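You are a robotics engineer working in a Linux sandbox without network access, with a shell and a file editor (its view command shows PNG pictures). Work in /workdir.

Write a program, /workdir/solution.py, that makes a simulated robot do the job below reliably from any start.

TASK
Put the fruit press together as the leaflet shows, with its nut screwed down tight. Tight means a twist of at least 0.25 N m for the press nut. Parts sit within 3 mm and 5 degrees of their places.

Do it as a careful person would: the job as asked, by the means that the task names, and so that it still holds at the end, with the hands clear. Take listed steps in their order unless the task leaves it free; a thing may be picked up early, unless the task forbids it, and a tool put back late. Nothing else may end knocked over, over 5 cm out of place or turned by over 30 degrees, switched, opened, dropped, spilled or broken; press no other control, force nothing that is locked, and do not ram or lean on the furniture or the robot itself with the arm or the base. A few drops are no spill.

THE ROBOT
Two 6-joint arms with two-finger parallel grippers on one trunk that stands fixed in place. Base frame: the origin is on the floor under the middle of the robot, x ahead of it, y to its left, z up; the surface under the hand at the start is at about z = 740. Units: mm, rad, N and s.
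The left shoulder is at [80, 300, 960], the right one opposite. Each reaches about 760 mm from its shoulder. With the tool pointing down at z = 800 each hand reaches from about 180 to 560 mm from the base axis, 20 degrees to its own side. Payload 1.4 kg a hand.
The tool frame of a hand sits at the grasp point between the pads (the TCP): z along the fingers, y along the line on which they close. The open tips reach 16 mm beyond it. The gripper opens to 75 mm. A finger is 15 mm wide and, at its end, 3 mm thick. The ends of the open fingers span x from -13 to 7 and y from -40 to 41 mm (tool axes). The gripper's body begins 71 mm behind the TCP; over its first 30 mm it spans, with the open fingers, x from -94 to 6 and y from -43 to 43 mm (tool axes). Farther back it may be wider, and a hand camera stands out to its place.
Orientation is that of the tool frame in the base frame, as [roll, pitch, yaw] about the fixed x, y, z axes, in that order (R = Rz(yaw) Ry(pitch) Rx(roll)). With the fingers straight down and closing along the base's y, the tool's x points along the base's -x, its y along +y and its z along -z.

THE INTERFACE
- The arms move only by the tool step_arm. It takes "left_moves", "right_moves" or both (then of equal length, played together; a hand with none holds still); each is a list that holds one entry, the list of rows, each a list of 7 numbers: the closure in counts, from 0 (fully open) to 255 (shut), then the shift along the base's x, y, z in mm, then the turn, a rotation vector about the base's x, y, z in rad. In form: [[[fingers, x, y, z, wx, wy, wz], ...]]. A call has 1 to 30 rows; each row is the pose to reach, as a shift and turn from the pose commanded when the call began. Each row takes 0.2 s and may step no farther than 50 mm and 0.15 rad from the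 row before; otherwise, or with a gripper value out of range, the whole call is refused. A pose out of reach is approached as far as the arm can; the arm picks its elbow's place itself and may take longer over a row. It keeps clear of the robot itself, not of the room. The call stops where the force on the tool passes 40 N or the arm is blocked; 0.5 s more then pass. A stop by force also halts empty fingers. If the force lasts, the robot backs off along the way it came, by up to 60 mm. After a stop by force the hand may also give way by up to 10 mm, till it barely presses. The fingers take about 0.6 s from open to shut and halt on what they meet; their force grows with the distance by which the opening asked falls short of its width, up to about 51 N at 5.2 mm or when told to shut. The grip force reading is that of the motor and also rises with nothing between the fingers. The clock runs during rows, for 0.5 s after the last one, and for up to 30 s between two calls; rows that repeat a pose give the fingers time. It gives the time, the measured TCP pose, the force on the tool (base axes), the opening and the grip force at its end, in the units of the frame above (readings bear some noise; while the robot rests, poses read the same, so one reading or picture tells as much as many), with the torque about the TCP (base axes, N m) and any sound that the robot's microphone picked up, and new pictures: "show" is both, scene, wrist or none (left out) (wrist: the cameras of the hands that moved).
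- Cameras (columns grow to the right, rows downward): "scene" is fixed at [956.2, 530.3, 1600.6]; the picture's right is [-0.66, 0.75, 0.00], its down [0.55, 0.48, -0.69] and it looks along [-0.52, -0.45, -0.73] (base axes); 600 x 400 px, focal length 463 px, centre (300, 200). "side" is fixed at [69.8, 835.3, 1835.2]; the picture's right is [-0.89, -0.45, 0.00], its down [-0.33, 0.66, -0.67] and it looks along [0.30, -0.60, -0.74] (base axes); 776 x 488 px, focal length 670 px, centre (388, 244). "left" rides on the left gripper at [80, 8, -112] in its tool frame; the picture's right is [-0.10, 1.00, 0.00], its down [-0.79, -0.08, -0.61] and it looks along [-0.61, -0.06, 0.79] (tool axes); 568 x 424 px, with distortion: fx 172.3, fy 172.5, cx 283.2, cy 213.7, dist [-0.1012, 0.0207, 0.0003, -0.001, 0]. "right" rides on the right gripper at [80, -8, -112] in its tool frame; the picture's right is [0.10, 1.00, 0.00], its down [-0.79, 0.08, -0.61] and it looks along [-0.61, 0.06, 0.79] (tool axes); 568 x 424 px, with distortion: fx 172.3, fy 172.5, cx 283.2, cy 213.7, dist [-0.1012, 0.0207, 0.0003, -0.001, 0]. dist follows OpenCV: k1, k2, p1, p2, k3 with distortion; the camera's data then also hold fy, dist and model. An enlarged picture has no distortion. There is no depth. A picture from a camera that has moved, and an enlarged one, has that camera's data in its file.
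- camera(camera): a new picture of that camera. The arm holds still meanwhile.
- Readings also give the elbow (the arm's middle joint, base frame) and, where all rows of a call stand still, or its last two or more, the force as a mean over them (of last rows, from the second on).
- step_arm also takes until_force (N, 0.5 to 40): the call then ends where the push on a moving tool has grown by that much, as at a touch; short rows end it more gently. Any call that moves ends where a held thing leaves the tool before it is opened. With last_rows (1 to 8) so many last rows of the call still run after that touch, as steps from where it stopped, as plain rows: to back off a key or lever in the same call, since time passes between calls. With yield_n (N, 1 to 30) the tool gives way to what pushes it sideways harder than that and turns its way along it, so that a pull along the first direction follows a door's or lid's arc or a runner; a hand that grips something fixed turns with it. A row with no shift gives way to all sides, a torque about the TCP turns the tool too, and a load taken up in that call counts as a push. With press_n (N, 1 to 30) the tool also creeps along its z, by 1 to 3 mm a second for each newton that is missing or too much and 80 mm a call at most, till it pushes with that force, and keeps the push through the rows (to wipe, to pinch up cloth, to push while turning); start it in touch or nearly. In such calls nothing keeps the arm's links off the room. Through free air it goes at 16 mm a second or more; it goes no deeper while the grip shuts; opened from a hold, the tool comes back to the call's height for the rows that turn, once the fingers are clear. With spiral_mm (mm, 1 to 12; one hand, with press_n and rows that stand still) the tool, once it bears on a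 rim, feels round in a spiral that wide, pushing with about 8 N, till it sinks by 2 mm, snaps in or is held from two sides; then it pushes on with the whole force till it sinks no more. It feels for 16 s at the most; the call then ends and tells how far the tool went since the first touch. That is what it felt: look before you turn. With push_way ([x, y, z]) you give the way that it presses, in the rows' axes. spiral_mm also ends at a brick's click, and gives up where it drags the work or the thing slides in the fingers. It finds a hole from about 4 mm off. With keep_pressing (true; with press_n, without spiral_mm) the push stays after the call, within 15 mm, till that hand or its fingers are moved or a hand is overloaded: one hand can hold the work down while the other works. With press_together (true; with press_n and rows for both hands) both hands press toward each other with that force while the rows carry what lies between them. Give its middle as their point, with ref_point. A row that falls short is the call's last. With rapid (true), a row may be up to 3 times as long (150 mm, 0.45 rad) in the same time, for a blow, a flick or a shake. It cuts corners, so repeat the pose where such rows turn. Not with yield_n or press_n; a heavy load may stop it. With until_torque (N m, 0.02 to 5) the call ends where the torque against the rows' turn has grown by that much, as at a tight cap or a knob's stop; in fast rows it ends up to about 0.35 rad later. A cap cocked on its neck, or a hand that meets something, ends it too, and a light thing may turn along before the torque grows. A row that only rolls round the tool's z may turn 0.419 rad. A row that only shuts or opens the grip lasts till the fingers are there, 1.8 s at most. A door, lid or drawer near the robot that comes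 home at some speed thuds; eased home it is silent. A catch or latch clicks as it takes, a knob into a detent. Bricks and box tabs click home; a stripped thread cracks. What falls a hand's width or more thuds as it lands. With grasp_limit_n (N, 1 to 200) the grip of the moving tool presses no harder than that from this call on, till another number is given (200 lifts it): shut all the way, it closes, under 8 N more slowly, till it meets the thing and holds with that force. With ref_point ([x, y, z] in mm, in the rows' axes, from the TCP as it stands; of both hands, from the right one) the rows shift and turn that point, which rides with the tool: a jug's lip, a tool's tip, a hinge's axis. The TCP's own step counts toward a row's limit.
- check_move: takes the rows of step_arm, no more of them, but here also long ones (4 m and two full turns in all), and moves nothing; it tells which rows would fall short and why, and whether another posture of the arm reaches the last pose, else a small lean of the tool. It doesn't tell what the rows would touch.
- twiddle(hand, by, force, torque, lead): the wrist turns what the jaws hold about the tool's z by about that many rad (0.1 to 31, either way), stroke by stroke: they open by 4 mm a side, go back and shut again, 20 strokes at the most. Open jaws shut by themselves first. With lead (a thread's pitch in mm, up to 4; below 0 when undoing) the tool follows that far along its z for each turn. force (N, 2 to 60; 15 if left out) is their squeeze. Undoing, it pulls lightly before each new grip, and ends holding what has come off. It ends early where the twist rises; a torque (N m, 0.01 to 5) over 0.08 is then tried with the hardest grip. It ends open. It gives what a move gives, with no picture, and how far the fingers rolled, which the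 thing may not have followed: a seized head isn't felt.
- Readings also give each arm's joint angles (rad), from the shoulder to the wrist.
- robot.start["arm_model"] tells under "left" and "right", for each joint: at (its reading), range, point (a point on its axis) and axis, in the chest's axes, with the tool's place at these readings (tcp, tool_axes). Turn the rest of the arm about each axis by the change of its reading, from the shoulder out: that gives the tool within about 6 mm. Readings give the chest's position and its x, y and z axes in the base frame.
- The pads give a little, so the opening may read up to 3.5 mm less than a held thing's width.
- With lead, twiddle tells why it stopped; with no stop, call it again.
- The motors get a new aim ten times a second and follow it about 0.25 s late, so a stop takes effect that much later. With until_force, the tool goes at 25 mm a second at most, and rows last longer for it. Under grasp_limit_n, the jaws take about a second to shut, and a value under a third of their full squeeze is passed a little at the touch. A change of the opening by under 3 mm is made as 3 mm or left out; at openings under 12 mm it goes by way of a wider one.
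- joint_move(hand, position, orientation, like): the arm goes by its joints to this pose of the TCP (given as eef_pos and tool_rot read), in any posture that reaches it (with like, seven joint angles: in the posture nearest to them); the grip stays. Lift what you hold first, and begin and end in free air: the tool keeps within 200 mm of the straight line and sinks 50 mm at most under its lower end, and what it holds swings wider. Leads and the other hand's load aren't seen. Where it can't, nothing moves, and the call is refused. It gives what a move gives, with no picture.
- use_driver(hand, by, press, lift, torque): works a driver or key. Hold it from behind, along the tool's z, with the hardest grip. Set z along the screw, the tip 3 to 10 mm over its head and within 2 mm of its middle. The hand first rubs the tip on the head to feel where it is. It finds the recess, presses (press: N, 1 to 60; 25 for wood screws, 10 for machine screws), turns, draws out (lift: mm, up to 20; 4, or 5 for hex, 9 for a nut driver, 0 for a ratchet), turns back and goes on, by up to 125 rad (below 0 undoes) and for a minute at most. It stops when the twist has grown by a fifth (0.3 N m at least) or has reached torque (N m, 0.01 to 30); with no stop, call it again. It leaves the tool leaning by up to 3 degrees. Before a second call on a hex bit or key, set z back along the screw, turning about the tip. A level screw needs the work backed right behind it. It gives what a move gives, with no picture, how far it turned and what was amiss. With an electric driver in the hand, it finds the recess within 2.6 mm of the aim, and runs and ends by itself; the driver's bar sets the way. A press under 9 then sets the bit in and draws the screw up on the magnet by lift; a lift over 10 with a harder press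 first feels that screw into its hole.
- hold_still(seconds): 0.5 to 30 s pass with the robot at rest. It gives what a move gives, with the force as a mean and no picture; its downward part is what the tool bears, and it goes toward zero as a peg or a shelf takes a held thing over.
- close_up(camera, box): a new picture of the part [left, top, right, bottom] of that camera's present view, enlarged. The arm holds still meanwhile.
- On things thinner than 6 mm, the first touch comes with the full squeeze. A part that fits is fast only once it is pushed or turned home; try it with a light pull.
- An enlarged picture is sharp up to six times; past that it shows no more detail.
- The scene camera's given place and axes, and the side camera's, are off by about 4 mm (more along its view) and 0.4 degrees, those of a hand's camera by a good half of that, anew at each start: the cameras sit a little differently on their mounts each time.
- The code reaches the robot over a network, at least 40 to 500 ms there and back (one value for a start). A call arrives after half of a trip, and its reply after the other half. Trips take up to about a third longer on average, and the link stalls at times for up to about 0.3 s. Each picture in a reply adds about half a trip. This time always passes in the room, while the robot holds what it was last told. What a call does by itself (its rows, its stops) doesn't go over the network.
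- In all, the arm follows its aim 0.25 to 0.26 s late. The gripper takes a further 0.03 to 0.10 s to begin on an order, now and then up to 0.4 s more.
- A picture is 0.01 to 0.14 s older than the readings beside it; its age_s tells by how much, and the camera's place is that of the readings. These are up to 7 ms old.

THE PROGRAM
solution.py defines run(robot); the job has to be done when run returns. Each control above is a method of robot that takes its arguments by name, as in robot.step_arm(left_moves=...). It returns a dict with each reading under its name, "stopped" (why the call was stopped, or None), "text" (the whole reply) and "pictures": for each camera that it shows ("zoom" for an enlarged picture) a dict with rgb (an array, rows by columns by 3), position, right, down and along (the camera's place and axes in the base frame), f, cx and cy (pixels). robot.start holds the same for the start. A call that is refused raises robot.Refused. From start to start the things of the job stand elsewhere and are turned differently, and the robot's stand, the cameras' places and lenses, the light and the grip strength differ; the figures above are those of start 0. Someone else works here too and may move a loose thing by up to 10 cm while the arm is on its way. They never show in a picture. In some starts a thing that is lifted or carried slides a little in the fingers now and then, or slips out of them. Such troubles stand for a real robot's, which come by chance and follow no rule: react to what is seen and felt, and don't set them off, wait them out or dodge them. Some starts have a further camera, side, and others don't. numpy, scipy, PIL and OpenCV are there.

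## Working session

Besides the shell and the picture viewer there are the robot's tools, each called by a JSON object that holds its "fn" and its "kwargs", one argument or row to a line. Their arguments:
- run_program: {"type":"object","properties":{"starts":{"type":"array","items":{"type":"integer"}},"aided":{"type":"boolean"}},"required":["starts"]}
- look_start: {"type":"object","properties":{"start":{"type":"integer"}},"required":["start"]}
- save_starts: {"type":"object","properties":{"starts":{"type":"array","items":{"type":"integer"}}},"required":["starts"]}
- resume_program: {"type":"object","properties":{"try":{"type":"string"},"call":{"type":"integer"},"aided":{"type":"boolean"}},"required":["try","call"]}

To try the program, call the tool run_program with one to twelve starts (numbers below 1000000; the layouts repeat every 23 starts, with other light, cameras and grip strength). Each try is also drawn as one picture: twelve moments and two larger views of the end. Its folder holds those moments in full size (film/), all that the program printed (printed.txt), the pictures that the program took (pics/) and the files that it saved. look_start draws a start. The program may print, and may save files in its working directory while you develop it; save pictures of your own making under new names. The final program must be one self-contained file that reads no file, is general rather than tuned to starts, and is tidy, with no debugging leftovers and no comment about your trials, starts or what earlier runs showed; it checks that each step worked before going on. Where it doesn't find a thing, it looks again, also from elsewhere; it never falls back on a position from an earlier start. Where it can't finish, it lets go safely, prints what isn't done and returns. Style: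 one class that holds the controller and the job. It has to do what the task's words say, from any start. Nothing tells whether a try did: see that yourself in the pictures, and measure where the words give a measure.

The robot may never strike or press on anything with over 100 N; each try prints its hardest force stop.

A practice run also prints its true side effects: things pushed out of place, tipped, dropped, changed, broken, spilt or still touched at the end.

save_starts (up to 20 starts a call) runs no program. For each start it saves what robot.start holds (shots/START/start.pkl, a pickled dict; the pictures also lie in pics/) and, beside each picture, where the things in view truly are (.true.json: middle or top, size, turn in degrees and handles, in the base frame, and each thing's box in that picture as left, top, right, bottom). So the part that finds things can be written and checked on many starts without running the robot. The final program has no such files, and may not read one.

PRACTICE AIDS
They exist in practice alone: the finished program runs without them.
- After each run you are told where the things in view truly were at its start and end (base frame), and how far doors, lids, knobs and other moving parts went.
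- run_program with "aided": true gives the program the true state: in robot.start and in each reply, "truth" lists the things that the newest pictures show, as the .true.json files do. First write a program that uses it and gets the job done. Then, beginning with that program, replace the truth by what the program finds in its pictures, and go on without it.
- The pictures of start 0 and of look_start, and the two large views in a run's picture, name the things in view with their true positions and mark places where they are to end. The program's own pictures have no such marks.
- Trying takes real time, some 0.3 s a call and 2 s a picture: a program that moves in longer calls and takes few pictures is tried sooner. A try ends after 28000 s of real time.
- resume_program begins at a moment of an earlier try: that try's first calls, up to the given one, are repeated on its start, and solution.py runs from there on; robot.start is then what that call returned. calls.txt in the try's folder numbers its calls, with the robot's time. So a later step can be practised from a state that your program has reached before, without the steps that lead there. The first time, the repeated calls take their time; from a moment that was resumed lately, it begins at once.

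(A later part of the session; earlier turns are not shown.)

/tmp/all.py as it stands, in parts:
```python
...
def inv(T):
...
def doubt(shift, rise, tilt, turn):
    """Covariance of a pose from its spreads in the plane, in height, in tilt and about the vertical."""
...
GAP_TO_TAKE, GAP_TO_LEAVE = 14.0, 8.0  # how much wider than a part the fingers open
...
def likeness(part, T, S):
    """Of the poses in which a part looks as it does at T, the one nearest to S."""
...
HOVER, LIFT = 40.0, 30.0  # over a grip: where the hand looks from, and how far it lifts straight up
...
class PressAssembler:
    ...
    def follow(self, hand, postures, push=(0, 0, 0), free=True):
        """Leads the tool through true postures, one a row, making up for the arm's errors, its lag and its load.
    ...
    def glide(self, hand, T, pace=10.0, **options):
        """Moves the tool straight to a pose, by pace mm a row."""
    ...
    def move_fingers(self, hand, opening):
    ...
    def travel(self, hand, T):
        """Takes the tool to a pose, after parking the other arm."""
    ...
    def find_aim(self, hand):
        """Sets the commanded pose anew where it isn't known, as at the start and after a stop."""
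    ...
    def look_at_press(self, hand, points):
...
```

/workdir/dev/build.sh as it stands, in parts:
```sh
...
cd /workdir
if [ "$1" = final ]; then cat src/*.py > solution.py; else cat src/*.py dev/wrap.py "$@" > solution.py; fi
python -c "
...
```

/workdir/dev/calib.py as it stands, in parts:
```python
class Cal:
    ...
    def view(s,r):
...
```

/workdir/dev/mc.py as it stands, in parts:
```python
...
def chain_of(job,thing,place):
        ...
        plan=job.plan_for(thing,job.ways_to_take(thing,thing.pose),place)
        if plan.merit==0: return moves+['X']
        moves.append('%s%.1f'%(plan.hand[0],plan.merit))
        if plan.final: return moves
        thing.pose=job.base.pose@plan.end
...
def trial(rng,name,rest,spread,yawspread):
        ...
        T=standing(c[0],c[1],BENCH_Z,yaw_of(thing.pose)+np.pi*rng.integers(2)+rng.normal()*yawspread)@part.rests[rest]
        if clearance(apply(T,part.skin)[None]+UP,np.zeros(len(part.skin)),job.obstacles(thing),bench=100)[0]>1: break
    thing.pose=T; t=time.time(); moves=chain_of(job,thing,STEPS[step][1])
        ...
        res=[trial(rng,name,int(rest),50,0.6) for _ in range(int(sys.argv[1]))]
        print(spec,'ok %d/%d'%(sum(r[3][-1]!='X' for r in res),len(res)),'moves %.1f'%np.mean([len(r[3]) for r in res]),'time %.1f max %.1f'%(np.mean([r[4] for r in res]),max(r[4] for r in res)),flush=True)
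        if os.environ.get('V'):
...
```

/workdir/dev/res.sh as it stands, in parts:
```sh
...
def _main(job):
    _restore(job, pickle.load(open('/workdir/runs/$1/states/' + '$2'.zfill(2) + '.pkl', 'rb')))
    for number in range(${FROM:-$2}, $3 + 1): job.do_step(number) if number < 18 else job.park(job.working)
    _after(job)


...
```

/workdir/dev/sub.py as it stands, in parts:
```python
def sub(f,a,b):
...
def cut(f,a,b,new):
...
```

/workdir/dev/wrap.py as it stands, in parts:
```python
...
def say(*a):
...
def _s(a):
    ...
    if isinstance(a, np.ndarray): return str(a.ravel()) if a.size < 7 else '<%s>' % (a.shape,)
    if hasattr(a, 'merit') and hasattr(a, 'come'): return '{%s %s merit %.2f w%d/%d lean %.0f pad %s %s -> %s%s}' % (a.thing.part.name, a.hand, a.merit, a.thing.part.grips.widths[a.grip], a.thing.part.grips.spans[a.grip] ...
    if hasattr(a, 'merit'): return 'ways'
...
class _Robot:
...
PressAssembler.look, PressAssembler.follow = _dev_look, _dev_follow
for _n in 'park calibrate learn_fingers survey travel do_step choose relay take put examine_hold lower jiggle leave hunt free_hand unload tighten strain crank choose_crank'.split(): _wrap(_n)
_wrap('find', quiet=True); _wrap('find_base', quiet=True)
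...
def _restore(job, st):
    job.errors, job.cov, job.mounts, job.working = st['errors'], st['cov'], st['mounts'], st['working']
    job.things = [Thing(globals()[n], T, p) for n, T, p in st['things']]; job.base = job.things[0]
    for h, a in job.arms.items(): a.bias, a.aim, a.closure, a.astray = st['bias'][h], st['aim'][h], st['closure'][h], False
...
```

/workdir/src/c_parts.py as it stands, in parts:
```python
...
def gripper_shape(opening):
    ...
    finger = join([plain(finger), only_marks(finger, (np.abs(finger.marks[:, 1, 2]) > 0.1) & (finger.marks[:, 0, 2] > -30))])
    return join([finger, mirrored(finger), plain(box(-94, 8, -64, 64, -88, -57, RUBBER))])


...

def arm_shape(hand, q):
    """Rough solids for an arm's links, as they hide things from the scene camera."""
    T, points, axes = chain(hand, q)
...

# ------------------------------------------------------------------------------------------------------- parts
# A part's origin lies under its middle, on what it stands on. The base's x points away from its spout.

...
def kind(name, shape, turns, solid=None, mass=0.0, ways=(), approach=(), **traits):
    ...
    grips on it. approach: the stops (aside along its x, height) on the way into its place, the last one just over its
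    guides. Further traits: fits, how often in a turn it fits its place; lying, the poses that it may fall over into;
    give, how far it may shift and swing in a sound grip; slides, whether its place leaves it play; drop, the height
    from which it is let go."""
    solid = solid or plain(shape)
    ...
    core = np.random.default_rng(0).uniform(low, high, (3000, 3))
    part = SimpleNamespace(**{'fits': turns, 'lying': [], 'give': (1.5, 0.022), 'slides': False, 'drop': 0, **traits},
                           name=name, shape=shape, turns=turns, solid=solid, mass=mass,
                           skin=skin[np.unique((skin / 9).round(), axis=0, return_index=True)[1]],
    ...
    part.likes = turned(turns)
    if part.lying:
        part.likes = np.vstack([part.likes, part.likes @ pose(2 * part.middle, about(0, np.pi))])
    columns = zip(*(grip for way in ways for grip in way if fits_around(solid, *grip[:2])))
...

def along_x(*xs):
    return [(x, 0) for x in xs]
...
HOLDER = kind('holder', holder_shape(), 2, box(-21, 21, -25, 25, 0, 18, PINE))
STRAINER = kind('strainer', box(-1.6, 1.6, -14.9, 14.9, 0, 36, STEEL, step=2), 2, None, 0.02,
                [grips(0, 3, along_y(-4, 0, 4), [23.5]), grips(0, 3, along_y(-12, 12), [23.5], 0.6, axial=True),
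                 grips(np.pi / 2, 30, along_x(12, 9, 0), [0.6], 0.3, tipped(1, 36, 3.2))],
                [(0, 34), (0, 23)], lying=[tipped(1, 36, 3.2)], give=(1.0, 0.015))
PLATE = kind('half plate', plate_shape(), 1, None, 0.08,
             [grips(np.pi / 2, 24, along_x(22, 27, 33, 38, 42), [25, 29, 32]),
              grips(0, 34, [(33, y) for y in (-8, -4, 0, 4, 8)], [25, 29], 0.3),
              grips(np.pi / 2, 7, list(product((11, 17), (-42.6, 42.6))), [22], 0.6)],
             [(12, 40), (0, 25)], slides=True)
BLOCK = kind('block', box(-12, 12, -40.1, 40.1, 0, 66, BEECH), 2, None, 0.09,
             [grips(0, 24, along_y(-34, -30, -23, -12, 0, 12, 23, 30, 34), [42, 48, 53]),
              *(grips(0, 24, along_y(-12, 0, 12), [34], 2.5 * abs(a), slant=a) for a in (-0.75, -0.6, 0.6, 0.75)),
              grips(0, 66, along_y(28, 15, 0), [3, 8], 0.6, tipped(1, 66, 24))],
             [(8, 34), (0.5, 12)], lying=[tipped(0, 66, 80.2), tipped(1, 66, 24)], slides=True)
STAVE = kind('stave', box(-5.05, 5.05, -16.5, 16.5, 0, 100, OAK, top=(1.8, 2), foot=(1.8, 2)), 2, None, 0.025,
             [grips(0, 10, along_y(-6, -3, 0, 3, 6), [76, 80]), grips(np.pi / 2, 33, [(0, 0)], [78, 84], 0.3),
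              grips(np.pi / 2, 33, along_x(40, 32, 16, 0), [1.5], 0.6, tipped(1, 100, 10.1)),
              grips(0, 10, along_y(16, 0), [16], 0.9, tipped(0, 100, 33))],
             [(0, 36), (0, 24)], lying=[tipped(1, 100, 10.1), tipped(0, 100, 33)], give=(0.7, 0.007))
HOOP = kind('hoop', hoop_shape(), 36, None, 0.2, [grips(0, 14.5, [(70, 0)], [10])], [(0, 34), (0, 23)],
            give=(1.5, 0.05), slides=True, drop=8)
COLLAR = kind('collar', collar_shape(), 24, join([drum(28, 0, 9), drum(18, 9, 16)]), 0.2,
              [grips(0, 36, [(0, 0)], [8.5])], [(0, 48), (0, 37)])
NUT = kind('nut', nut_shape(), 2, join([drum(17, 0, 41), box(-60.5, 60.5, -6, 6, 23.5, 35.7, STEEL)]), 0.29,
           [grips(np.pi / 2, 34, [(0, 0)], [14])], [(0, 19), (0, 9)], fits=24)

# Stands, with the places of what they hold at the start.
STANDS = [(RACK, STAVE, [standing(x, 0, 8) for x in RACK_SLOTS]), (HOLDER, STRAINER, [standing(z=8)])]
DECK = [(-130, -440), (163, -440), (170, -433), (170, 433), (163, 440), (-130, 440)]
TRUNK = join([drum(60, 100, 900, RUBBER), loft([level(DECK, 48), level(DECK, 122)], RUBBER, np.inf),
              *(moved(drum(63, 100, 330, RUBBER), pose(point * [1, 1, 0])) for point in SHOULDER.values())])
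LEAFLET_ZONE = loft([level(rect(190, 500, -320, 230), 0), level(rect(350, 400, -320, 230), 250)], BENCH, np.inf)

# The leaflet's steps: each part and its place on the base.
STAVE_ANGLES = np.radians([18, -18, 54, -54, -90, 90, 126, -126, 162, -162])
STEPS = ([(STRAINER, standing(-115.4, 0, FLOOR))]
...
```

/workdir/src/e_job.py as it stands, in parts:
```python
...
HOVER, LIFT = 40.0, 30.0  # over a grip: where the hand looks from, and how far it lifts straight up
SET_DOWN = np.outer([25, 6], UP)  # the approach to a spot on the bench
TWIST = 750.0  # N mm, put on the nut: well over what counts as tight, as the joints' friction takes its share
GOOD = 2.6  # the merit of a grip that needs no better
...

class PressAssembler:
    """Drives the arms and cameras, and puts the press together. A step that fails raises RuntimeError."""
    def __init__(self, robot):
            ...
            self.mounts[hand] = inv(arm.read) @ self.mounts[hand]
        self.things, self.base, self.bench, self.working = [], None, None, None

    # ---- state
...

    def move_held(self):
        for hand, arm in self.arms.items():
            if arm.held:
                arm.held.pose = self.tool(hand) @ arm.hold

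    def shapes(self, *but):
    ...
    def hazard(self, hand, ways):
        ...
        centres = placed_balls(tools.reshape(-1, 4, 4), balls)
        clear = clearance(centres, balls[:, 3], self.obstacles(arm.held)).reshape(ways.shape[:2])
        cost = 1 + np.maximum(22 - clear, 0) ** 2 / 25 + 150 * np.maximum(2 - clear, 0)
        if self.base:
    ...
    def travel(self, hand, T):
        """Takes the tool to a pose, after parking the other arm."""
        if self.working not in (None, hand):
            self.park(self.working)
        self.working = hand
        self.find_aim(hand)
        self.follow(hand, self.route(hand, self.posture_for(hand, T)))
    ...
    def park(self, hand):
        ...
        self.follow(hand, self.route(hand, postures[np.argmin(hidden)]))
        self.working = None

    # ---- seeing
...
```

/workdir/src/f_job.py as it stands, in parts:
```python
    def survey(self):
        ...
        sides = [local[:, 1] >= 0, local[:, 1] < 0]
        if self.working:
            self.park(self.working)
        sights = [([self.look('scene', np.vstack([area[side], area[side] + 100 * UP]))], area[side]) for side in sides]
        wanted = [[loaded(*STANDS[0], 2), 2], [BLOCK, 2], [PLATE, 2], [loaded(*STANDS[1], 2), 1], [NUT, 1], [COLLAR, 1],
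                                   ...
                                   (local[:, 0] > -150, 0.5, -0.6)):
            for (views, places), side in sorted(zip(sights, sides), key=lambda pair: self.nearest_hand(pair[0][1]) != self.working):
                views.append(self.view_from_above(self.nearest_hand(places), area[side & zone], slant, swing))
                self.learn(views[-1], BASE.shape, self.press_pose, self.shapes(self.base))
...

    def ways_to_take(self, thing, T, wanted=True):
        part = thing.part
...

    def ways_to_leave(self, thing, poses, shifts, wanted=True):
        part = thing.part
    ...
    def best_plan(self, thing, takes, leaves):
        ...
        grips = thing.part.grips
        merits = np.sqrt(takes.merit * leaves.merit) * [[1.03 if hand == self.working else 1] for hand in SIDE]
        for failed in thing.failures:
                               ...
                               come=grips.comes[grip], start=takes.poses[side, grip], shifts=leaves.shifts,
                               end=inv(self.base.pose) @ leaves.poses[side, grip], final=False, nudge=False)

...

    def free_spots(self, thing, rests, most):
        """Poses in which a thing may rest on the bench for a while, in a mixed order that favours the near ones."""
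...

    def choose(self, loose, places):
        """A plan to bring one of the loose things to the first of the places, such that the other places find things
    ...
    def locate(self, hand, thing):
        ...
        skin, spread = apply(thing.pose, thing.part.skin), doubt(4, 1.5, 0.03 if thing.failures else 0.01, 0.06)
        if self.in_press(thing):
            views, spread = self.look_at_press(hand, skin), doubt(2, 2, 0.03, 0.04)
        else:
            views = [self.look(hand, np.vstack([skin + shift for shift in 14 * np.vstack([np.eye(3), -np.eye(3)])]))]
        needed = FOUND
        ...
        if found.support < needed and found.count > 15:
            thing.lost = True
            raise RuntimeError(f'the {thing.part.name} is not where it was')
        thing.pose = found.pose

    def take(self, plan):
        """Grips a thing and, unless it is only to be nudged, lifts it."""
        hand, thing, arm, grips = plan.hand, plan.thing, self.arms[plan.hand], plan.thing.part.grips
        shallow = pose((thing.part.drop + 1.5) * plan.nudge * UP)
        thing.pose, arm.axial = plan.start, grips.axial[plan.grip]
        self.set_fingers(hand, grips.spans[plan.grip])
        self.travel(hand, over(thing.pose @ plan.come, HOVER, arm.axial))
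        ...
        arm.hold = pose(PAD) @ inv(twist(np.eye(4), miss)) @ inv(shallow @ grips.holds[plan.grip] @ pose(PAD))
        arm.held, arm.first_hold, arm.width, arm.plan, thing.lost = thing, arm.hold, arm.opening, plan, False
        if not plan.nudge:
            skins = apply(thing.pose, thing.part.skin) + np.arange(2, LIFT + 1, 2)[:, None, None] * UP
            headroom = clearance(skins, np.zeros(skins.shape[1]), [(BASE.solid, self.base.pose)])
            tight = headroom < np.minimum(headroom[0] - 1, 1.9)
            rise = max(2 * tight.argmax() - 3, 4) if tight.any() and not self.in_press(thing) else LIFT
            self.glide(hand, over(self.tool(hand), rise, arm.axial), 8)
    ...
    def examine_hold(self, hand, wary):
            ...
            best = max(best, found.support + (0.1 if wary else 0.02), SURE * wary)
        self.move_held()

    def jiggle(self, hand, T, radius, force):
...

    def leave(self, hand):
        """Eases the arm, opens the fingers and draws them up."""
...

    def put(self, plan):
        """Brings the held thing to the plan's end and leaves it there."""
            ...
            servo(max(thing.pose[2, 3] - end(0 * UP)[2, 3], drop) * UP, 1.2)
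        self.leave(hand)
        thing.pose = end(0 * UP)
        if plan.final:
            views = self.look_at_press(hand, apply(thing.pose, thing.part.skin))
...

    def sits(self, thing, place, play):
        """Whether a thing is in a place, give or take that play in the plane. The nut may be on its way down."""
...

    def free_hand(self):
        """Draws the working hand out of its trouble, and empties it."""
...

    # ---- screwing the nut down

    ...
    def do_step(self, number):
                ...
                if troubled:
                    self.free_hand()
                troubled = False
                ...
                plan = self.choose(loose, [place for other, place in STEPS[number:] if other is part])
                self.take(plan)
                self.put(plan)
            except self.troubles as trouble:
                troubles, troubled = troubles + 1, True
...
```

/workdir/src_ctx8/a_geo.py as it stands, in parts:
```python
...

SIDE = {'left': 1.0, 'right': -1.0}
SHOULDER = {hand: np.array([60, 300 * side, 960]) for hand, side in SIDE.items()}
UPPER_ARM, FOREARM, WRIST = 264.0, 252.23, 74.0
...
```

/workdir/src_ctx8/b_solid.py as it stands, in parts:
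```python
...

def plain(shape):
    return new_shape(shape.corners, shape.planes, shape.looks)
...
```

```bash
cd /workdir; python - <<'E'
exec(open('dev/sub.py').read())
# --- geometry
sub('src/a_geo.py',"SIDE = {'left': 1.0, 'right': -1.0}\n","SIDE, OTHER = {'left': 1.0, 'right': -1.0}, {'left': 'right', 'right': 'left'}\n")
sub('src/b_solid.py','''def plain(shape):''','''def grown(shape, margin):
    return new_shape(shape.corners, [faces + [0, 0, 0, margin] for faces in shape.planes], shape.looks)


def plain(shape):''')
sub('src/c_parts.py','''    return join([finger, mirrored(finger), plain(box(-94, 8, -64, 64, -88, -57, RUBBER))])
''','''    body = [box(-94, 8, -64, 64, -88, -57, RUBBER), box(-10, 70, -9, 9, -130, -112, RUBBER)]
    return join([finger, mirrored(finger), *map(plain, body)])
''')
sub('src/c_parts.py','''def arm_shape(hand, q):
    """Rough solids for an arm's links, as they hide things from the scene camera."""''','''def arm_shape(hand, q):
    """Rough solids for an arm's links."""''')
sub('src/c_parts.py','''# ------------------------------------------------------------------------------------------------------- parts
''','''def arm_obstacles(hand, q, T, opening):
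    """An arm in that posture, with its tool at T, as the other hand has to keep off it."""
    camera = box(66, 106, -20, 20, -138, -98, RUBBER, step=np.inf)
    return [(arm_shape(hand, q), np.eye(4)), (grown(join([gripper_shape(round(opening)), camera]), 7), T)]


# ------------------------------------------------------------------------------------------------------- parts
''')
sub('src/c_parts.py','''    guides. Further traits: fits, how often in a turn it fits its place; lying, the poses that it may fall over into;
    give, how far it may shift and swing in a sound grip; slides, whether its place leaves it play; drop, the height
    from which it is let go."""''','''    guides. Further traits: fits, how often in a turn it fits its place; lying, the poses that it may fall over into;
    flips, whether it looks alike upside down; give, how far it may shift and swing in a sound grip; slides, whether
    its place leaves it play; drop, the height from which it is let go."""''')
sub('src/c_parts.py','''    part = SimpleNamespace(**{'fits': turns, 'lying': [], 'give': (1.5, 0.022), 'slides': False, 'drop': 0, **traits},
                           name=name, shape=shape, turns=turns, solid=solid, mass=mass,''','''    traits = {'fits': turns, 'lying': [], 'flips': False, 'give': (1.5, 0.022), 'slides': False, 'drop': 0, **traits}
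    part = SimpleNamespace(**traits, name=name, shape=shape, turns=turns, solid=solid, mass=mass,''')
sub('src/c_parts.py',"    if part.lying:\n","    if part.flips:\n")
sub('src/c_parts.py','''def along_x(*xs):''','''def upside_down(height):
    return pose(height * UP, about(0, np.pi))


def along_x(*xs):''')
cut('src/c_parts.py',"STRAINER = kind(","# Stands, with","""STRAINER = kind('strainer', box(-1.6, 1.6, -14.9, 14.9, 0, 36, STEEL, step=2), 2, None, 0.02,
                [grips(0, 3, along_y(-4, 0, 4), [23.5]), grips(0, 3, along_y(-12, 12), [23.5], 0.6, axial=True),
                 grips(np.pi / 2, 30, along_x(12, 9, 0), [0.6], 0.3, tipped(1, 36, 3.2))],
                [(0, 34), (0, 23)], lying=[tipped(1, 36, 3.2)], flips=True, give=(1.0, 0.015))
PLATE_ON_EDGE = pose(-3 * UP, about(1, -np.pi / 2))
PLATE = kind('half plate', plate_shape(), 1, None, 0.08,
             [grips(np.pi / 2, 24, along_x(22, 27, 33, 38, 42), [25, 29, 32]),
              grips(0, 34, [(33, y) for y in (-8, -4, 0, 4, 8)], [25, 29], 0.3),
              grips(np.pi / 2, 7, list(product((11, 17), (-42.6, 42.6))), [22], 0.6),
              grips(0, 22, [(-11, y) for y in (-27, 27)], [30], 0.6, PLATE_ON_EDGE),
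              grips(0, 52, [(29, y) for y in (-17, 17)], [23], 0.6, upside_down(42))],
             [(12, 40), (0, 25)], lying=[PLATE_ON_EDGE, upside_down(42)], slides=True)
BLOCK = kind('block', box(-12, 12, -40.1, 40.1, 0, 66, BEECH), 2, None, 0.09,
             [grips(0, 24, along_y(-34, -30, -23, -12, 0, 12, 23, 30, 34), [42, 48, 53]),
              *(grips(0, 24, along_y(-12, 0, 12), [34], 2.5 * abs(a), slant=a) for a in (-0.75, -0.6, 0.6, 0.75)),
              grips(np.pi / 2, 66, along_x(0), [56], 0.6, tipped(0, 66, 80.2)),
              grips(0, 66, along_y(28, 15, 0), [3, 8], 0.6, tipped(1, 66, 24))],
             [(8, 34), (0.5, 12)], lying=[tipped(0, 66, 80.2), tipped(1, 66, 24)], flips=True, slides=True)
STAVE = kind('stave', box(-5.05, 5.05, -16.5, 16.5, 0, 100, OAK, top=(1.8, 2), foot=(1.8, 2)), 2, None, 0.025,
             [grips(0, 10, along_y(-6, -3, 0, 3, 6), [76, 80]), grips(np.pi / 2, 33, [(0, 0)], [78, 84], 0.3),
              grips(np.pi / 2, 33, along_x(40, 32, 16, 0), [1.5], 0.6, tipped(1, 100, 10.1)),
              grips(0, 10, along_y(40, 20, 0), [16], 0.9, tipped(0, 100, 33))],
             [(0, 36), (0, 24)], lying=[tipped(1, 100, 10.1), tipped(0, 100, 33)], flips=True, give=(0.7, 0.007))
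HOOP = kind('hoop', hoop_shape(), 36, None, 0.2, [grips(0, 14.5, [(70, 0)], [10])], [(0, 34), (0, 23)],
            give=(1.5, 0.05), slides=True, drop=8)
COLLAR = kind('collar', collar_shape(), 24, join([drum(28, 0, 9), drum(18, 9, 16)]), 0.2,
              [grips(0, 36, [(0, 0)], [8.5]), grips(0, 56, [(0, 0)], [4], 0.6, upside_down(16))],
              [(0, 48), (0, 37)], lying=[upside_down(16)])
NUT_ON_SIDE = pose([0, 20, 17], about(0, np.pi / 2))
NUT = kind('nut', nut_shape(), 2, join([drum(17, 0, 41), box(-60.5, 60.5, -6, 6, 23.5, 35.7, STEEL)]), 0.29,
           [grips(np.pi / 2, 34, [(0, 0)], [14, 26]), grips(np.pi / 2, 34, [(0, 0)], [27], 0.6, upside_down(40.7)),
            grips(np.pi / 2, 12, [(x, 20 - BAR_HEIGHT) for x in (-37, 37)], [9], 0.9, NUT_ON_SIDE)],
           [(0, 19), (0, 9)], lying=[NUT_ON_SIDE, upside_down(40.7)], fits=24)

""")
sub('src/c_parts.py','''              grips(np.pi / 2, 66, along_x(0), [56], 0.6, tipped(0, 66, 80.2)),
''','''              grips(np.pi / 2, 66, [(0, 0)], [56], 0.6, tipped(0, 66, 80.2)),
''')
# --- two arms out
sub('src/e_job.py',"SET_DOWN = np.outer([25, 6], UP)  # the approach to a spot on the bench\n","SET_DOWN, HAND_OVER = np.outer([25, 6], UP), np.zeros((1, 3))  # the approach to a spot on the bench, and in the air\n")
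sub('src/e_job.py',"        self.things, self.base, self.bench, self.working = [], None, None, None\n","        self.things, self.base, self.bench, self.working = [], None, None, set()\n        self.chance = np.random.default_rng(0)\n")
sub('src/e_job.py','''    def move_held(self):
        for hand, arm in self.arms.items():
            if arm.held:
                arm.held.pose = self.tool(hand) @ arm.hold
''','''    def move_held(self, *hands):
        for hand in hands:
            if self.arms[hand].held:
                self.arms[hand].held.pose = self.tool(hand) @ self.arms[hand].hold
''')
sub('src/e_job.py',"        self.move_held()\n        return stopped","        self.move_held(hand)\n        return stopped")
sub('src/e_job.py',"        self.move_held()\n        view.camera","        self.move_held(*SIDE)\n        view.camera")
sub('src/f_job.py',"        self.move_held()\n","        self.move_held(hand)\n")
sub('src/e_job.py','''        clear = clearance(centres, balls[:, 3], self.obstacles(arm.held)).reshape(ways.shape[:2])
''','''        obstacles, other = self.obstacles(arm.held), OTHER[hand]
        if other in self.working:
            obstacles += arm_obstacles(other, self.posture(other), self.tool(other), self.arms[other].opening)
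        clear = clearance(centres, balls[:, 3], obstacles).reshape(ways.shape[:2])
''')
sub('src/e_job.py','''        """Takes the tool to a pose, after parking the other arm."""
        if self.working not in (None, hand):
            self.park(self.working)
        self.working = hand
''','''        """Takes the tool to a pose, after parking the other arm unless that holds a thing out."""
        if OTHER[hand] in self.working and not self.arms[OTHER[hand]].held:
            self.park(OTHER[hand])
        self.working.add(hand)
''')
sub('src/e_job.py',"        self.working = None\n","        self.working.discard(hand)\n")
sub('src/f_job.py','''        if self.working:
            self.park(self.working)
        sights''','''        for hand in list(self.working):
            self.park(hand)
        sights''')
sub('src/f_job.py','''            for (views, places), side in sorted(zip(sights, sides), key=lambda pair: self.nearest_hand(pair[0][1]) != self.working):
''','''            for (views, places), side in zip(sights, sides):
''')
sub('src/f_job.py',"1.03 if hand == self.working else 1","1.03 if hand in self.working else 1")
# --- planning
cut('src/f_job.py',"    def ways_to_take(","    def ways_to_leave(",'''    def ways_to_take(self, thing, T, wanted=True, giver=()):
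        """giver: the arm that holds the thing out, as obstacles."""
        grips, obstacles = thing.part.grips, self.obstacles(thing) + list(giver)
        if thing.failures and self.in_press(thing) and T is thing.pose:
            obstacles[0] = BASE.shape, self.base.pose
        return self.rate(thing.part, T @ thing.part.likes, grips.comes, grips.spans,
                         lambda tools, grip: [over(tools, height, grips.axial[grip] | bool(giver)) for height in (0, 20, HOVER)],
                         obstacles, wanted)

''')
sub('src/f_job.py',"final=False, nudge=False)","final=False, nudge=False, onward=None)")
cut('src/f_job.py',"    def free_spots(","    def choose(",'''    def bench_places(self, centre):
        outline = cv2.convexHull(self.bench[:, :2].astype(np.float32))
        return np.array([p for p in level(centre[:2] + np.mgrid[-315:316:35, -315:316:35].reshape(2, -1).T, BENCH_Z)
                         if cv2.pointPolygonTest(outline, tuple(p[:2]), True) > 25])

    def free_spots(self, thing, rests, most):
        """Poses in which a thing may rest on the bench for a while, in a mixed order that favours the near ones."""
        part, here = thing.part, apply(thing.pose, thing.part.middle)
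        yaws = np.arange(0, 2 * np.pi / part.turns, np.pi / 6)
        poses = np.reshape([standing(*p, yaw) @ rest for p, yaw, rest in product(self.bench_places(here), yaws, rests)],
                           (-1, 4, 4))
        skins = placed_balls(poses, part.skin) + UP
        poses = poses[clearance(skins, np.zeros(len(part.skin)), self.obstacles(thing), bench=100) > 12]
        order = np.linalg.norm(poses[:, :2, 3] - here[:2], axis=1) * self.chance.uniform(0.2, 1, len(poses))
        return list(poses[np.argsort(order)[:most]])

    def relay_spots(self, thing):
        """Where a thing may wait for the next grip: poses in the stands and on the bench, each with its approach."""
        part, slots = thing.part, self.free_slots(thing)
        rests = part.rests[1 if slots else 0:None if is_fallen(thing) else 1]
        return [(T, part.approach) for T in slots] + [(T, SET_DOWN) for T in self.free_spots(thing, rests, 300)]

    def air_spots(self, thing):
        """Poses in any attitude over the bench, off the press, where a thing may pass from hand to hand."""
        places = self.bench_places(np.array([400.0, 0.0]))
        places = places[np.linalg.norm(places - self.base.pose[:3, 3], axis=1) > 150]
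        places = places[np.argsort(np.hypot(places[:, 0], 1.5 * places[:, 1]))[:20]] + 170 * UP
        R = Rotation.random(400, random_state=self.chance).as_matrix()
        return [(T, HAND_OVER) for T in pose(self.chance.choice(places, len(R)) - R @ thing.part.middle, R)]

    def relay(self, direct, takes, leaves, spots):
        """A plan that brings a thing to a spot where a hand can take it on from, if that beats the direct plan."""
        thing, grips = direct.thing, direct.thing.part.grips
        best, merit = direct, 1.15 * direct.merit
        utmost = 2 * np.sqrt(min(takes.merit.max(), leaves.merit.max()))
        for count, (T, shifts) in enumerate(spots):
            if merit >= min(GOOD + 0.8 - count / 60, 0.88 * utmost) and (merit > 0 or utmost == 0):
                break
            first = self.best_plan(thing, takes, self.ways_to_leave(thing, [T], shifts, takes.merit > 0))
            if first.merit > merit:
                T, wanted, giver = self.base.pose @ first.end, leaves.merit > 0, ()
                if shifts is HAND_OVER:
                    tool = T @ grips.holds[first.grip]
                    giver = arm_obstacles(first.hand, self.posture_for(first.hand, tool), tool, grips.widths[first.grip] + 4)
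                    wanted[first.side] = wanted[:, (grips.comes != grips.holds).any((1, 2))] = False
                onward = self.best_plan(thing, self.ways_to_take(thing, T, wanted, giver), leaves)
                if onward.merit > merit:
                    best, merit = first, min(first.merit, onward.merit)
                    best.merit, best.onward = merit, onward if giver else None
        return best

    def plan_for(self, thing, takes, place):
        """The next move that brings a thing to a place, or nearer to that; its merit is 0 if there is none."""
        leaves = self.ways_to_place(thing, place)
        plan = self.best_plan(thing, takes, leaves)
        plan.final = True
        plan.nudge = thing.part.slides and self.sits(thing, place, 8)
        if plan.merit < GOOD and not plan.nudge:
            plan = self.relay(plan, takes, leaves, self.relay_spots(thing))
        if plan.merit < GOOD and is_fallen(thing):
            plan = self.relay(plan, takes, leaves, self.air_spots(thing))
            if plan.onward:
                plan.onward.final = True
        if plan.merit == 0 and abs(thing.pose[2, 2]) < 0.99 or plan.merit == 0 and is_fallen(thing):
            slots = self.free_slots(thing)
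            upright = slots or self.free_spots(thing, thing.part.rests[:1], 12) or [thing.pose]
            leaves = self.ways_to_leave(thing, upright, thing.part.approach if slots else SET_DOWN)
            plan = self.best_plan(thing, takes, leaves)
            for spots in (self.air_spots, self.relay_spots):
                if plan.merit == 0:
                    plan = self.relay(plan, takes, leaves, spots(thing))
        return plan

''')
sub('src/f_job.py',"        if plan.merit == 0 and abs(thing.pose[2, 2]) < 0.99 or plan.merit == 0 and is_fallen(thing):","        if plan.merit == 0 and is_fallen(thing):")
sub('src/e_job.py','''class PressAssembler:''','''def is_fallen(thing):
    return (thing.pose @ thing.part.likes)[:, 2, 2].max() < 0.99


class PressAssembler:''')
sub('dev/mc.py',"        moves.append('%s%.1f'%(plan.hand[0],plan.merit))\n","        moves.append('%s%.1f%s'%(plan.hand[0],plan.merit,'H' if plan.onward else ''))\n        plan=plan.onward or plan\n")
sub('dev/mc.py',"        if plan.merit==0: return moves+['X']","        if plan.merit==0: return moves+['notake' if job.ways_to_take(thing,thing.pose).merit.max()==0 else 'noway','X']")
sub('dev/mc.py',"bench=100)[0]>1: break","bench=100)[0]>1 and np.linalg.norm((c-job.base.pose[:3,3])[:2])>115: break")
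sub('dev/mc.py',"'moves %.1f'","'hand %d'%sum('H' in ''.join(r[3]) for r in res),'moves %.1f'")
E
(V=1 python dev/mc.py 20 BLOCK:1 BLOCK:2 COLLAR:1 NUT:1 NUT:2 > /tmp/mc1.txt 2>&1 &); V=1 python dev/mc.py 20 STAVE:1 STAVE:2 STRAINER:1 PLATE:1 PLATE:2 > /tmp/mc2.txt 2>&1; sleep 30; cat /tmp/mc1.txt /tmp/mc2.txt
```

```text
BLOCK:1 ok 20/20 hand 5 moves 1.8 time 0.6 max 1.1
BLOCK:2 ok 11/20 hand 9 moves 1.6 time 1.0 max 2.3
    start34 [534. 299.] -172 ['notake', 'X'] 2.3
    start60 [ 683. -244.] 86 ['notake', 'X'] 0.6
    start58 [ 671. -297.] 84 ['notake', 'X'] 0.8
    start58 [ 641. -308.] 101 ['notake', 'X'] 0.8
    start48 [ 640. -372.] -149 ['notake', 'X'] 0.6
    start59 [ 617. -390.] -101 ['notake', 'X'] 0.8
    start34 [762. 269.] 175 ['notake', 'X'] 0.6
    start60 [ 666. -191.] 22 ['notake', 'X'] 0.6
    start60 [ 755. -229.] -84 ['notake', 'X'] 0.6
COLLAR:1 ok 19/20 hand 19 moves 1.1 time 2.1 max 6.9
STAVE:1 ok 16/20 hand 4 moves 1.6 time 0.5 max 2.1
    start34 [627.  39.] -72 ['notake', 'X'] 0.5
    start1 [ 432. -273.] -85 ['notake', 'X'] 0.3
    start34 [713. 204.] -77 ['notake', 'X'] 0.5
    start60 [ 603. -149.] -50 ['notake', 'X'] 0.5
STAVE:2 ok 17/20 hand 7 moves 1.4 time 0.4 max 1.7
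    start8 [498.  79.] -76 ['notake', 'X'] 0.4
    start51 [712.  89.] 159 ['notake', 'X'] 0.3
    start58 [ 562. -162.] 83 ['notake', 'X'] 0.6
STRAINER:1 ok 18/20 hand 12 moves 1.4 time 1.0 max 2.1
    start34 [227. 439.] 48 ['notake', 'X'] 0.1
    start34 [106. 427.] 8 ['notake', 'X'] 0.1
PLATE:1 ok 20/20 hand 1 moves 1.8 time 0.7 max 1.5
PLATE:2 ok 20/20 hand 20 moves 1.0 time 1.7 max 2.8
```

```bash
cd /workdir; cat /tmp/mc1.txt | tail -12; python - <<'E'
exec(open('dev/sub.py').read())
sub('src/f_job.py','''        if self.in_press(thing):
            views, spread = self.look_at_press(hand, skin), doubt(2, 2, 0.03, 0.04)
        else:
''','''        if self.arms[OTHER[hand]].held:
            spread = doubt(4, 4, 0.05, 0.05)
        if self.in_press(thing):
            views, spread = self.look_at_press(hand, skin), doubt(2, 2, 0.03, 0.04)
        else:
''')
sub('src/f_job.py','''        """Grips a thing and, unless it is only to be nudged, lifts it."""
        hand, thing, arm, grips = plan.hand, plan.thing, self.arms[plan.hand], plan.thing.part.grips
        shallow = pose((thing.part.drop + 1.5) * plan.nudge * UP)
        thing.pose, arm.axial = plan.start, grips.axial[plan.grip]
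''','''        """Grips a thing. Takes it over if the other hand holds it out; else lifts it, unless it is only to be nudged."""
        hand, thing, arm, grips = plan.hand, plan.thing, self.arms[plan.hand], plan.thing.part.grips
        shallow, offered = pose((thing.part.drop + 1.5) * plan.nudge * UP), self.arms[OTHER[hand]].held is thing
        thing.pose, arm.axial = likeness(thing.part, thing.pose, plan.start), grips.axial[plan.grip] or offered
''')
sub('src/f_job.py','''        arm.held, arm.first_hold, arm.width, arm.plan, thing.lost = thing, arm.hold, arm.opening, plan, False
        if not plan.nudge:
''','''        arm.held, arm.first_hold, arm.width, arm.plan, thing.lost = thing, arm.hold, arm.opening, plan, False
        if offered:
            self.leave(OTHER[hand], axial=True)
            self.park(OTHER[hand])
        elif not plan.nudge:
''')
cut('src/f_job.py',"    def leave(self, hand):","    def put(",'''    def leave(self, hand, axial=False):
        """Eases the arm, opens the fingers and draws them up, or back along their length."""
        arm = self.arms[hand]
        self.follow(hand, [self.posture(hand)], free=False)
        arm.held, arm.axial = None, axial
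        self.move_fingers(hand, max(arm.opening + GAP_TO_LEAVE + 2, 13))
        self.glide(hand, over(self.tool(hand), HOVER if axial else LIFT, axial))
        arm.axial = False

''')
sub('src/f_job.py','''        self.leave(hand)
        thing.pose = end(0 * UP)
''','''        thing.lost = True
        self.leave(hand)
        thing.pose = end(0 * UP)
''')
sub('src/f_job.py','''    def sits(self''','''    def carry_out(self, plan):
        self.take(plan)
        if plan.onward:
            self.travel(plan.hand, self.base.pose @ plan.end @ inv(self.arms[plan.hand].hold))
            self.take(plan.onward)
        self.put(plan.onward or plan)

    def sits(self''')
sub('src/f_job.py','''                self.take(plan)
                self.put(plan)
            except''','''                self.carry_out(plan)
            except''')
cut('src/f_job.py',"    def free_hand(self):","    # ---- screwing",'''    def free_hands(self):
        """Draws the working hands out of their trouble, and empties them."""
        for hand in sorted(self.working, key=lambda hand: bool(self.arms[hand].held)):
            arm = self.arms[hand]
            if not arm.held:
                self.move_fingers(hand, arm.opening + GAP_TO_LEAVE + 2)
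            arm.bias = np.zeros(6)
            self.find_aim(hand)
            self.glide(hand, over(self.tool(hand), 10 if arm.held else LIFT, arm.axial), free=False)
            if arm.held:
                self.unload(arm.plan)

''')
s=open('src/f_job.py').read().replace('self.free_hand()','self.free_hands()'); open('src/f_job.py','w').write(s)
sub('src/f_job.py','''                if self.working:
                    self.park(self.working)
                return''','''                for hand in list(self.working):
                    self.park(hand)
                return''')
sub('dev/wrap.py',"job.errors, job.cov, job.mounts, job.working = st['errors'], st['cov'], st['mounts'], st['working']","job.errors, job.cov, job.mounts, job.working = st['errors'], st['cov'], st['mounts'], st['working']\n    if not isinstance(job.working, set): job.working = {job.working} - {None}")
sub('dev/wrap.py',"hunt free_hand unload","hunt free_hands audit drag unload")
sub('dev/wrap.py',"if a.final else ' RELAY')","if a.final else ' RELAY' if not a.onward else ' HANDOVER')")
sub('dev/wrap.py',"choose relay take","choose take")
sub('dev/res.sh',"job.park(job.working)","[job.park(h) for h in list(job.working)]")
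E
cat > dev/topple.py <<'E'


def upset(job, thing, rest, yaw=None):
    """Lays a thing into one of its fallen rests, by whatever plan does it."""
    takes = job.ways_to_take(thing, thing.pose)
    spots = job.free_spots(thing, [thing.part.rests[rest]], 12)
    leaves = job.ways_to_leave(thing, spots, SET_DOWN)
    plan = job.best_plan(thing, takes, leaves)
    say('UPSET direct merit', plan.merit)
    if plan.merit < GOOD: plan = job.relay(plan, takes, leaves, job.air_spots(thing))
    say('UPSET', _s(plan), _s(plan.onward))
    if plan.merit == 0: raise RuntimeError('no way to upset')
    job.carry_out(plan)
    thing.failures += (plan,)
E
cat > /tmp/x1.py <<'E'


def _after(job):
    for part, rest, step in ((PLATE, 2, 2), (BLOCK, 2, 3)):
        thing = min([t for t in job.things if t.part is part and not t.placed], key=lambda t: t.pose[0, 3])
        upset(job, thing, rest)
        mark(job, 'upset%d' % step)
        job.do_step(step)
E
cat dev/topple.py /tmp/x1.py > /tmp/x1b.py; FROM=99 dev/res.sh 028_start58 2 2 /tmp/x1b.py
```

```text
    start59 [ 617. -390.] -101 ['notake', 'X'] 0.8
    start34 [762. 269.] 175 ['notake', 'X'] 0.6
    start60 [ 666. -191.] 22 ['notake', 'X'] 0.6
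    start60 [ 755. -229.] -84 ['notake', 'X'] 0.6
COLLAR:1 ok 19/20 hand 19 moves 1.1 time 2.1 max 6.9
    start56 [408. -10.] -14 ['notake', 'X'] 3.0
NUT:1 ok 17/20 hand 16 moves 1.2 time 2.5 max 9.9
    start34 [ 81. 506.] -3 ['noway', 'X'] 9.9
    start34 [152. 529.] 164 ['noway', 'X'] 9.5
    start34 [ 79. 577.] 125 ['noway', 'X'] 6.7
NUT:2 ok 19/20 hand 2 moves 1.9 time 0.5 max 2.0
    start34 [306. 357.] 124 ['notake', 'X'] 2.0
2126 solution.py
call 71
```

{"fn": "resume_program", "kwargs": {
  "try": "028_start58",
  "call": 71,
  "aided": true
}}

```text
start 58: the program ran to its end; ended at 341 s after 101 calls; force stops 0; side effects: none; picture: runs/029_start58/film.png
truly, at the start (base frame, mm): oak stave middle [509.0, 307.0, 798.0], turned -89.0 degrees; oak stave middle [510.0, 265.0, 798.0], turned -89.0 degrees; oak stave middle [511.0, 223.0, 798.0], turned -89.0 degrees; oak stave middle [511.0, 181.0, 798.0], turned -89.0 degrees; oak stave middle [512.0, 139.0, 798.0], turned -89.0 degrees; oak stave middle [527.0, -209.0, 798.0], turned -98.0 degrees; oak stave middle [522.0, -250.0, 798.0], turned -98.0 degrees; oak stave middle [516.0, -292.0, 798.0], turned -98.0 degrees; oak stave middle [510.0, -334.0, 798.0], turned -98.0 degrees; oak stave middle [505.0, -375.0, 798.0], turned -98.0 degrees; steel hoop middle [660.0, 284.0, 751.0], turned -100.0 degrees; half plate middle [377.0, -245.0, 761.0], turned -95.0 degrees; press block middle [651.0, -243.0, 773.0], turned -91.0 degrees; half plate middle [394.0, -399.0, 761.0], turned -118.0 degrees; press block middle [644.0, -338.0, 773.0], turned -93.0 degrees; thrust collar middle [384.0, 94.0, 748.0], turned -81.0 degrees
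truly, at the end (base frame, mm): oak stave middle [507.0, 303.0, 798.0], turned -89.0 degrees; oak stave middle [509.0, 265.0, 798.0], turned -89.0 degrees; oak stave middle [510.0, 223.0, 798.0], turned -89.0 degrees; oak stave middle [511.0, 181.0, 798.0], turned -89.0 degrees; oak stave middle [512.0, 139.0, 798.0], turned -89.0 degrees; oak stave middle [585.0, -217.0, 762.0], turned -98.0 degrees; oak stave middle [522.0, -250.0, 798.0], turned -98.0 degrees; oak stave middle [518.0, -293.0, 798.0], turned -96.0 degrees; oak stave middle [510.0, -334.0, 798.0], turned -98.0 degrees; oak stave middle [505.0, -375.0, 798.0], turned -98.0 degrees; steel hoop middle [660.0, 284.0, 751.0], turned -100.0 degrees; half plate middle [491.0, -50.0, 806.0], turned 90.0 degrees; press block middle [651.0, -243.0, 773.0], turned -91.0 degrees; half plate middle [551.0, -50.0, 806.0], turned -90.0 degrees; press block middle [644.0, -338.0, 773.0], turned -93.0 degrees; thrust collar middle [384.0, 94.0, 748.0], turned -81.0 degrees
the right arm was stopped: stopped in row 30 (right hand): the arm was blocked (hand on the other arm); the commanded pose is now the measured one; trying again
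the left arm was stopped: out of reach; trying again
^^^^
  File "solution.py", line 2124, in _after
    upset(job, thing, rest)
    ~~~~~^^^^^^^^^^^^^^^^^^
  File "solution.py", line 2116, in upset
    if plan.merit == 0: raise RuntimeError('no way to upset')
                        ^^^^^^^^^^^^^^^^^^^^^^^^^^^^^^^^^^^^^
RuntimeError: no way to upset
```

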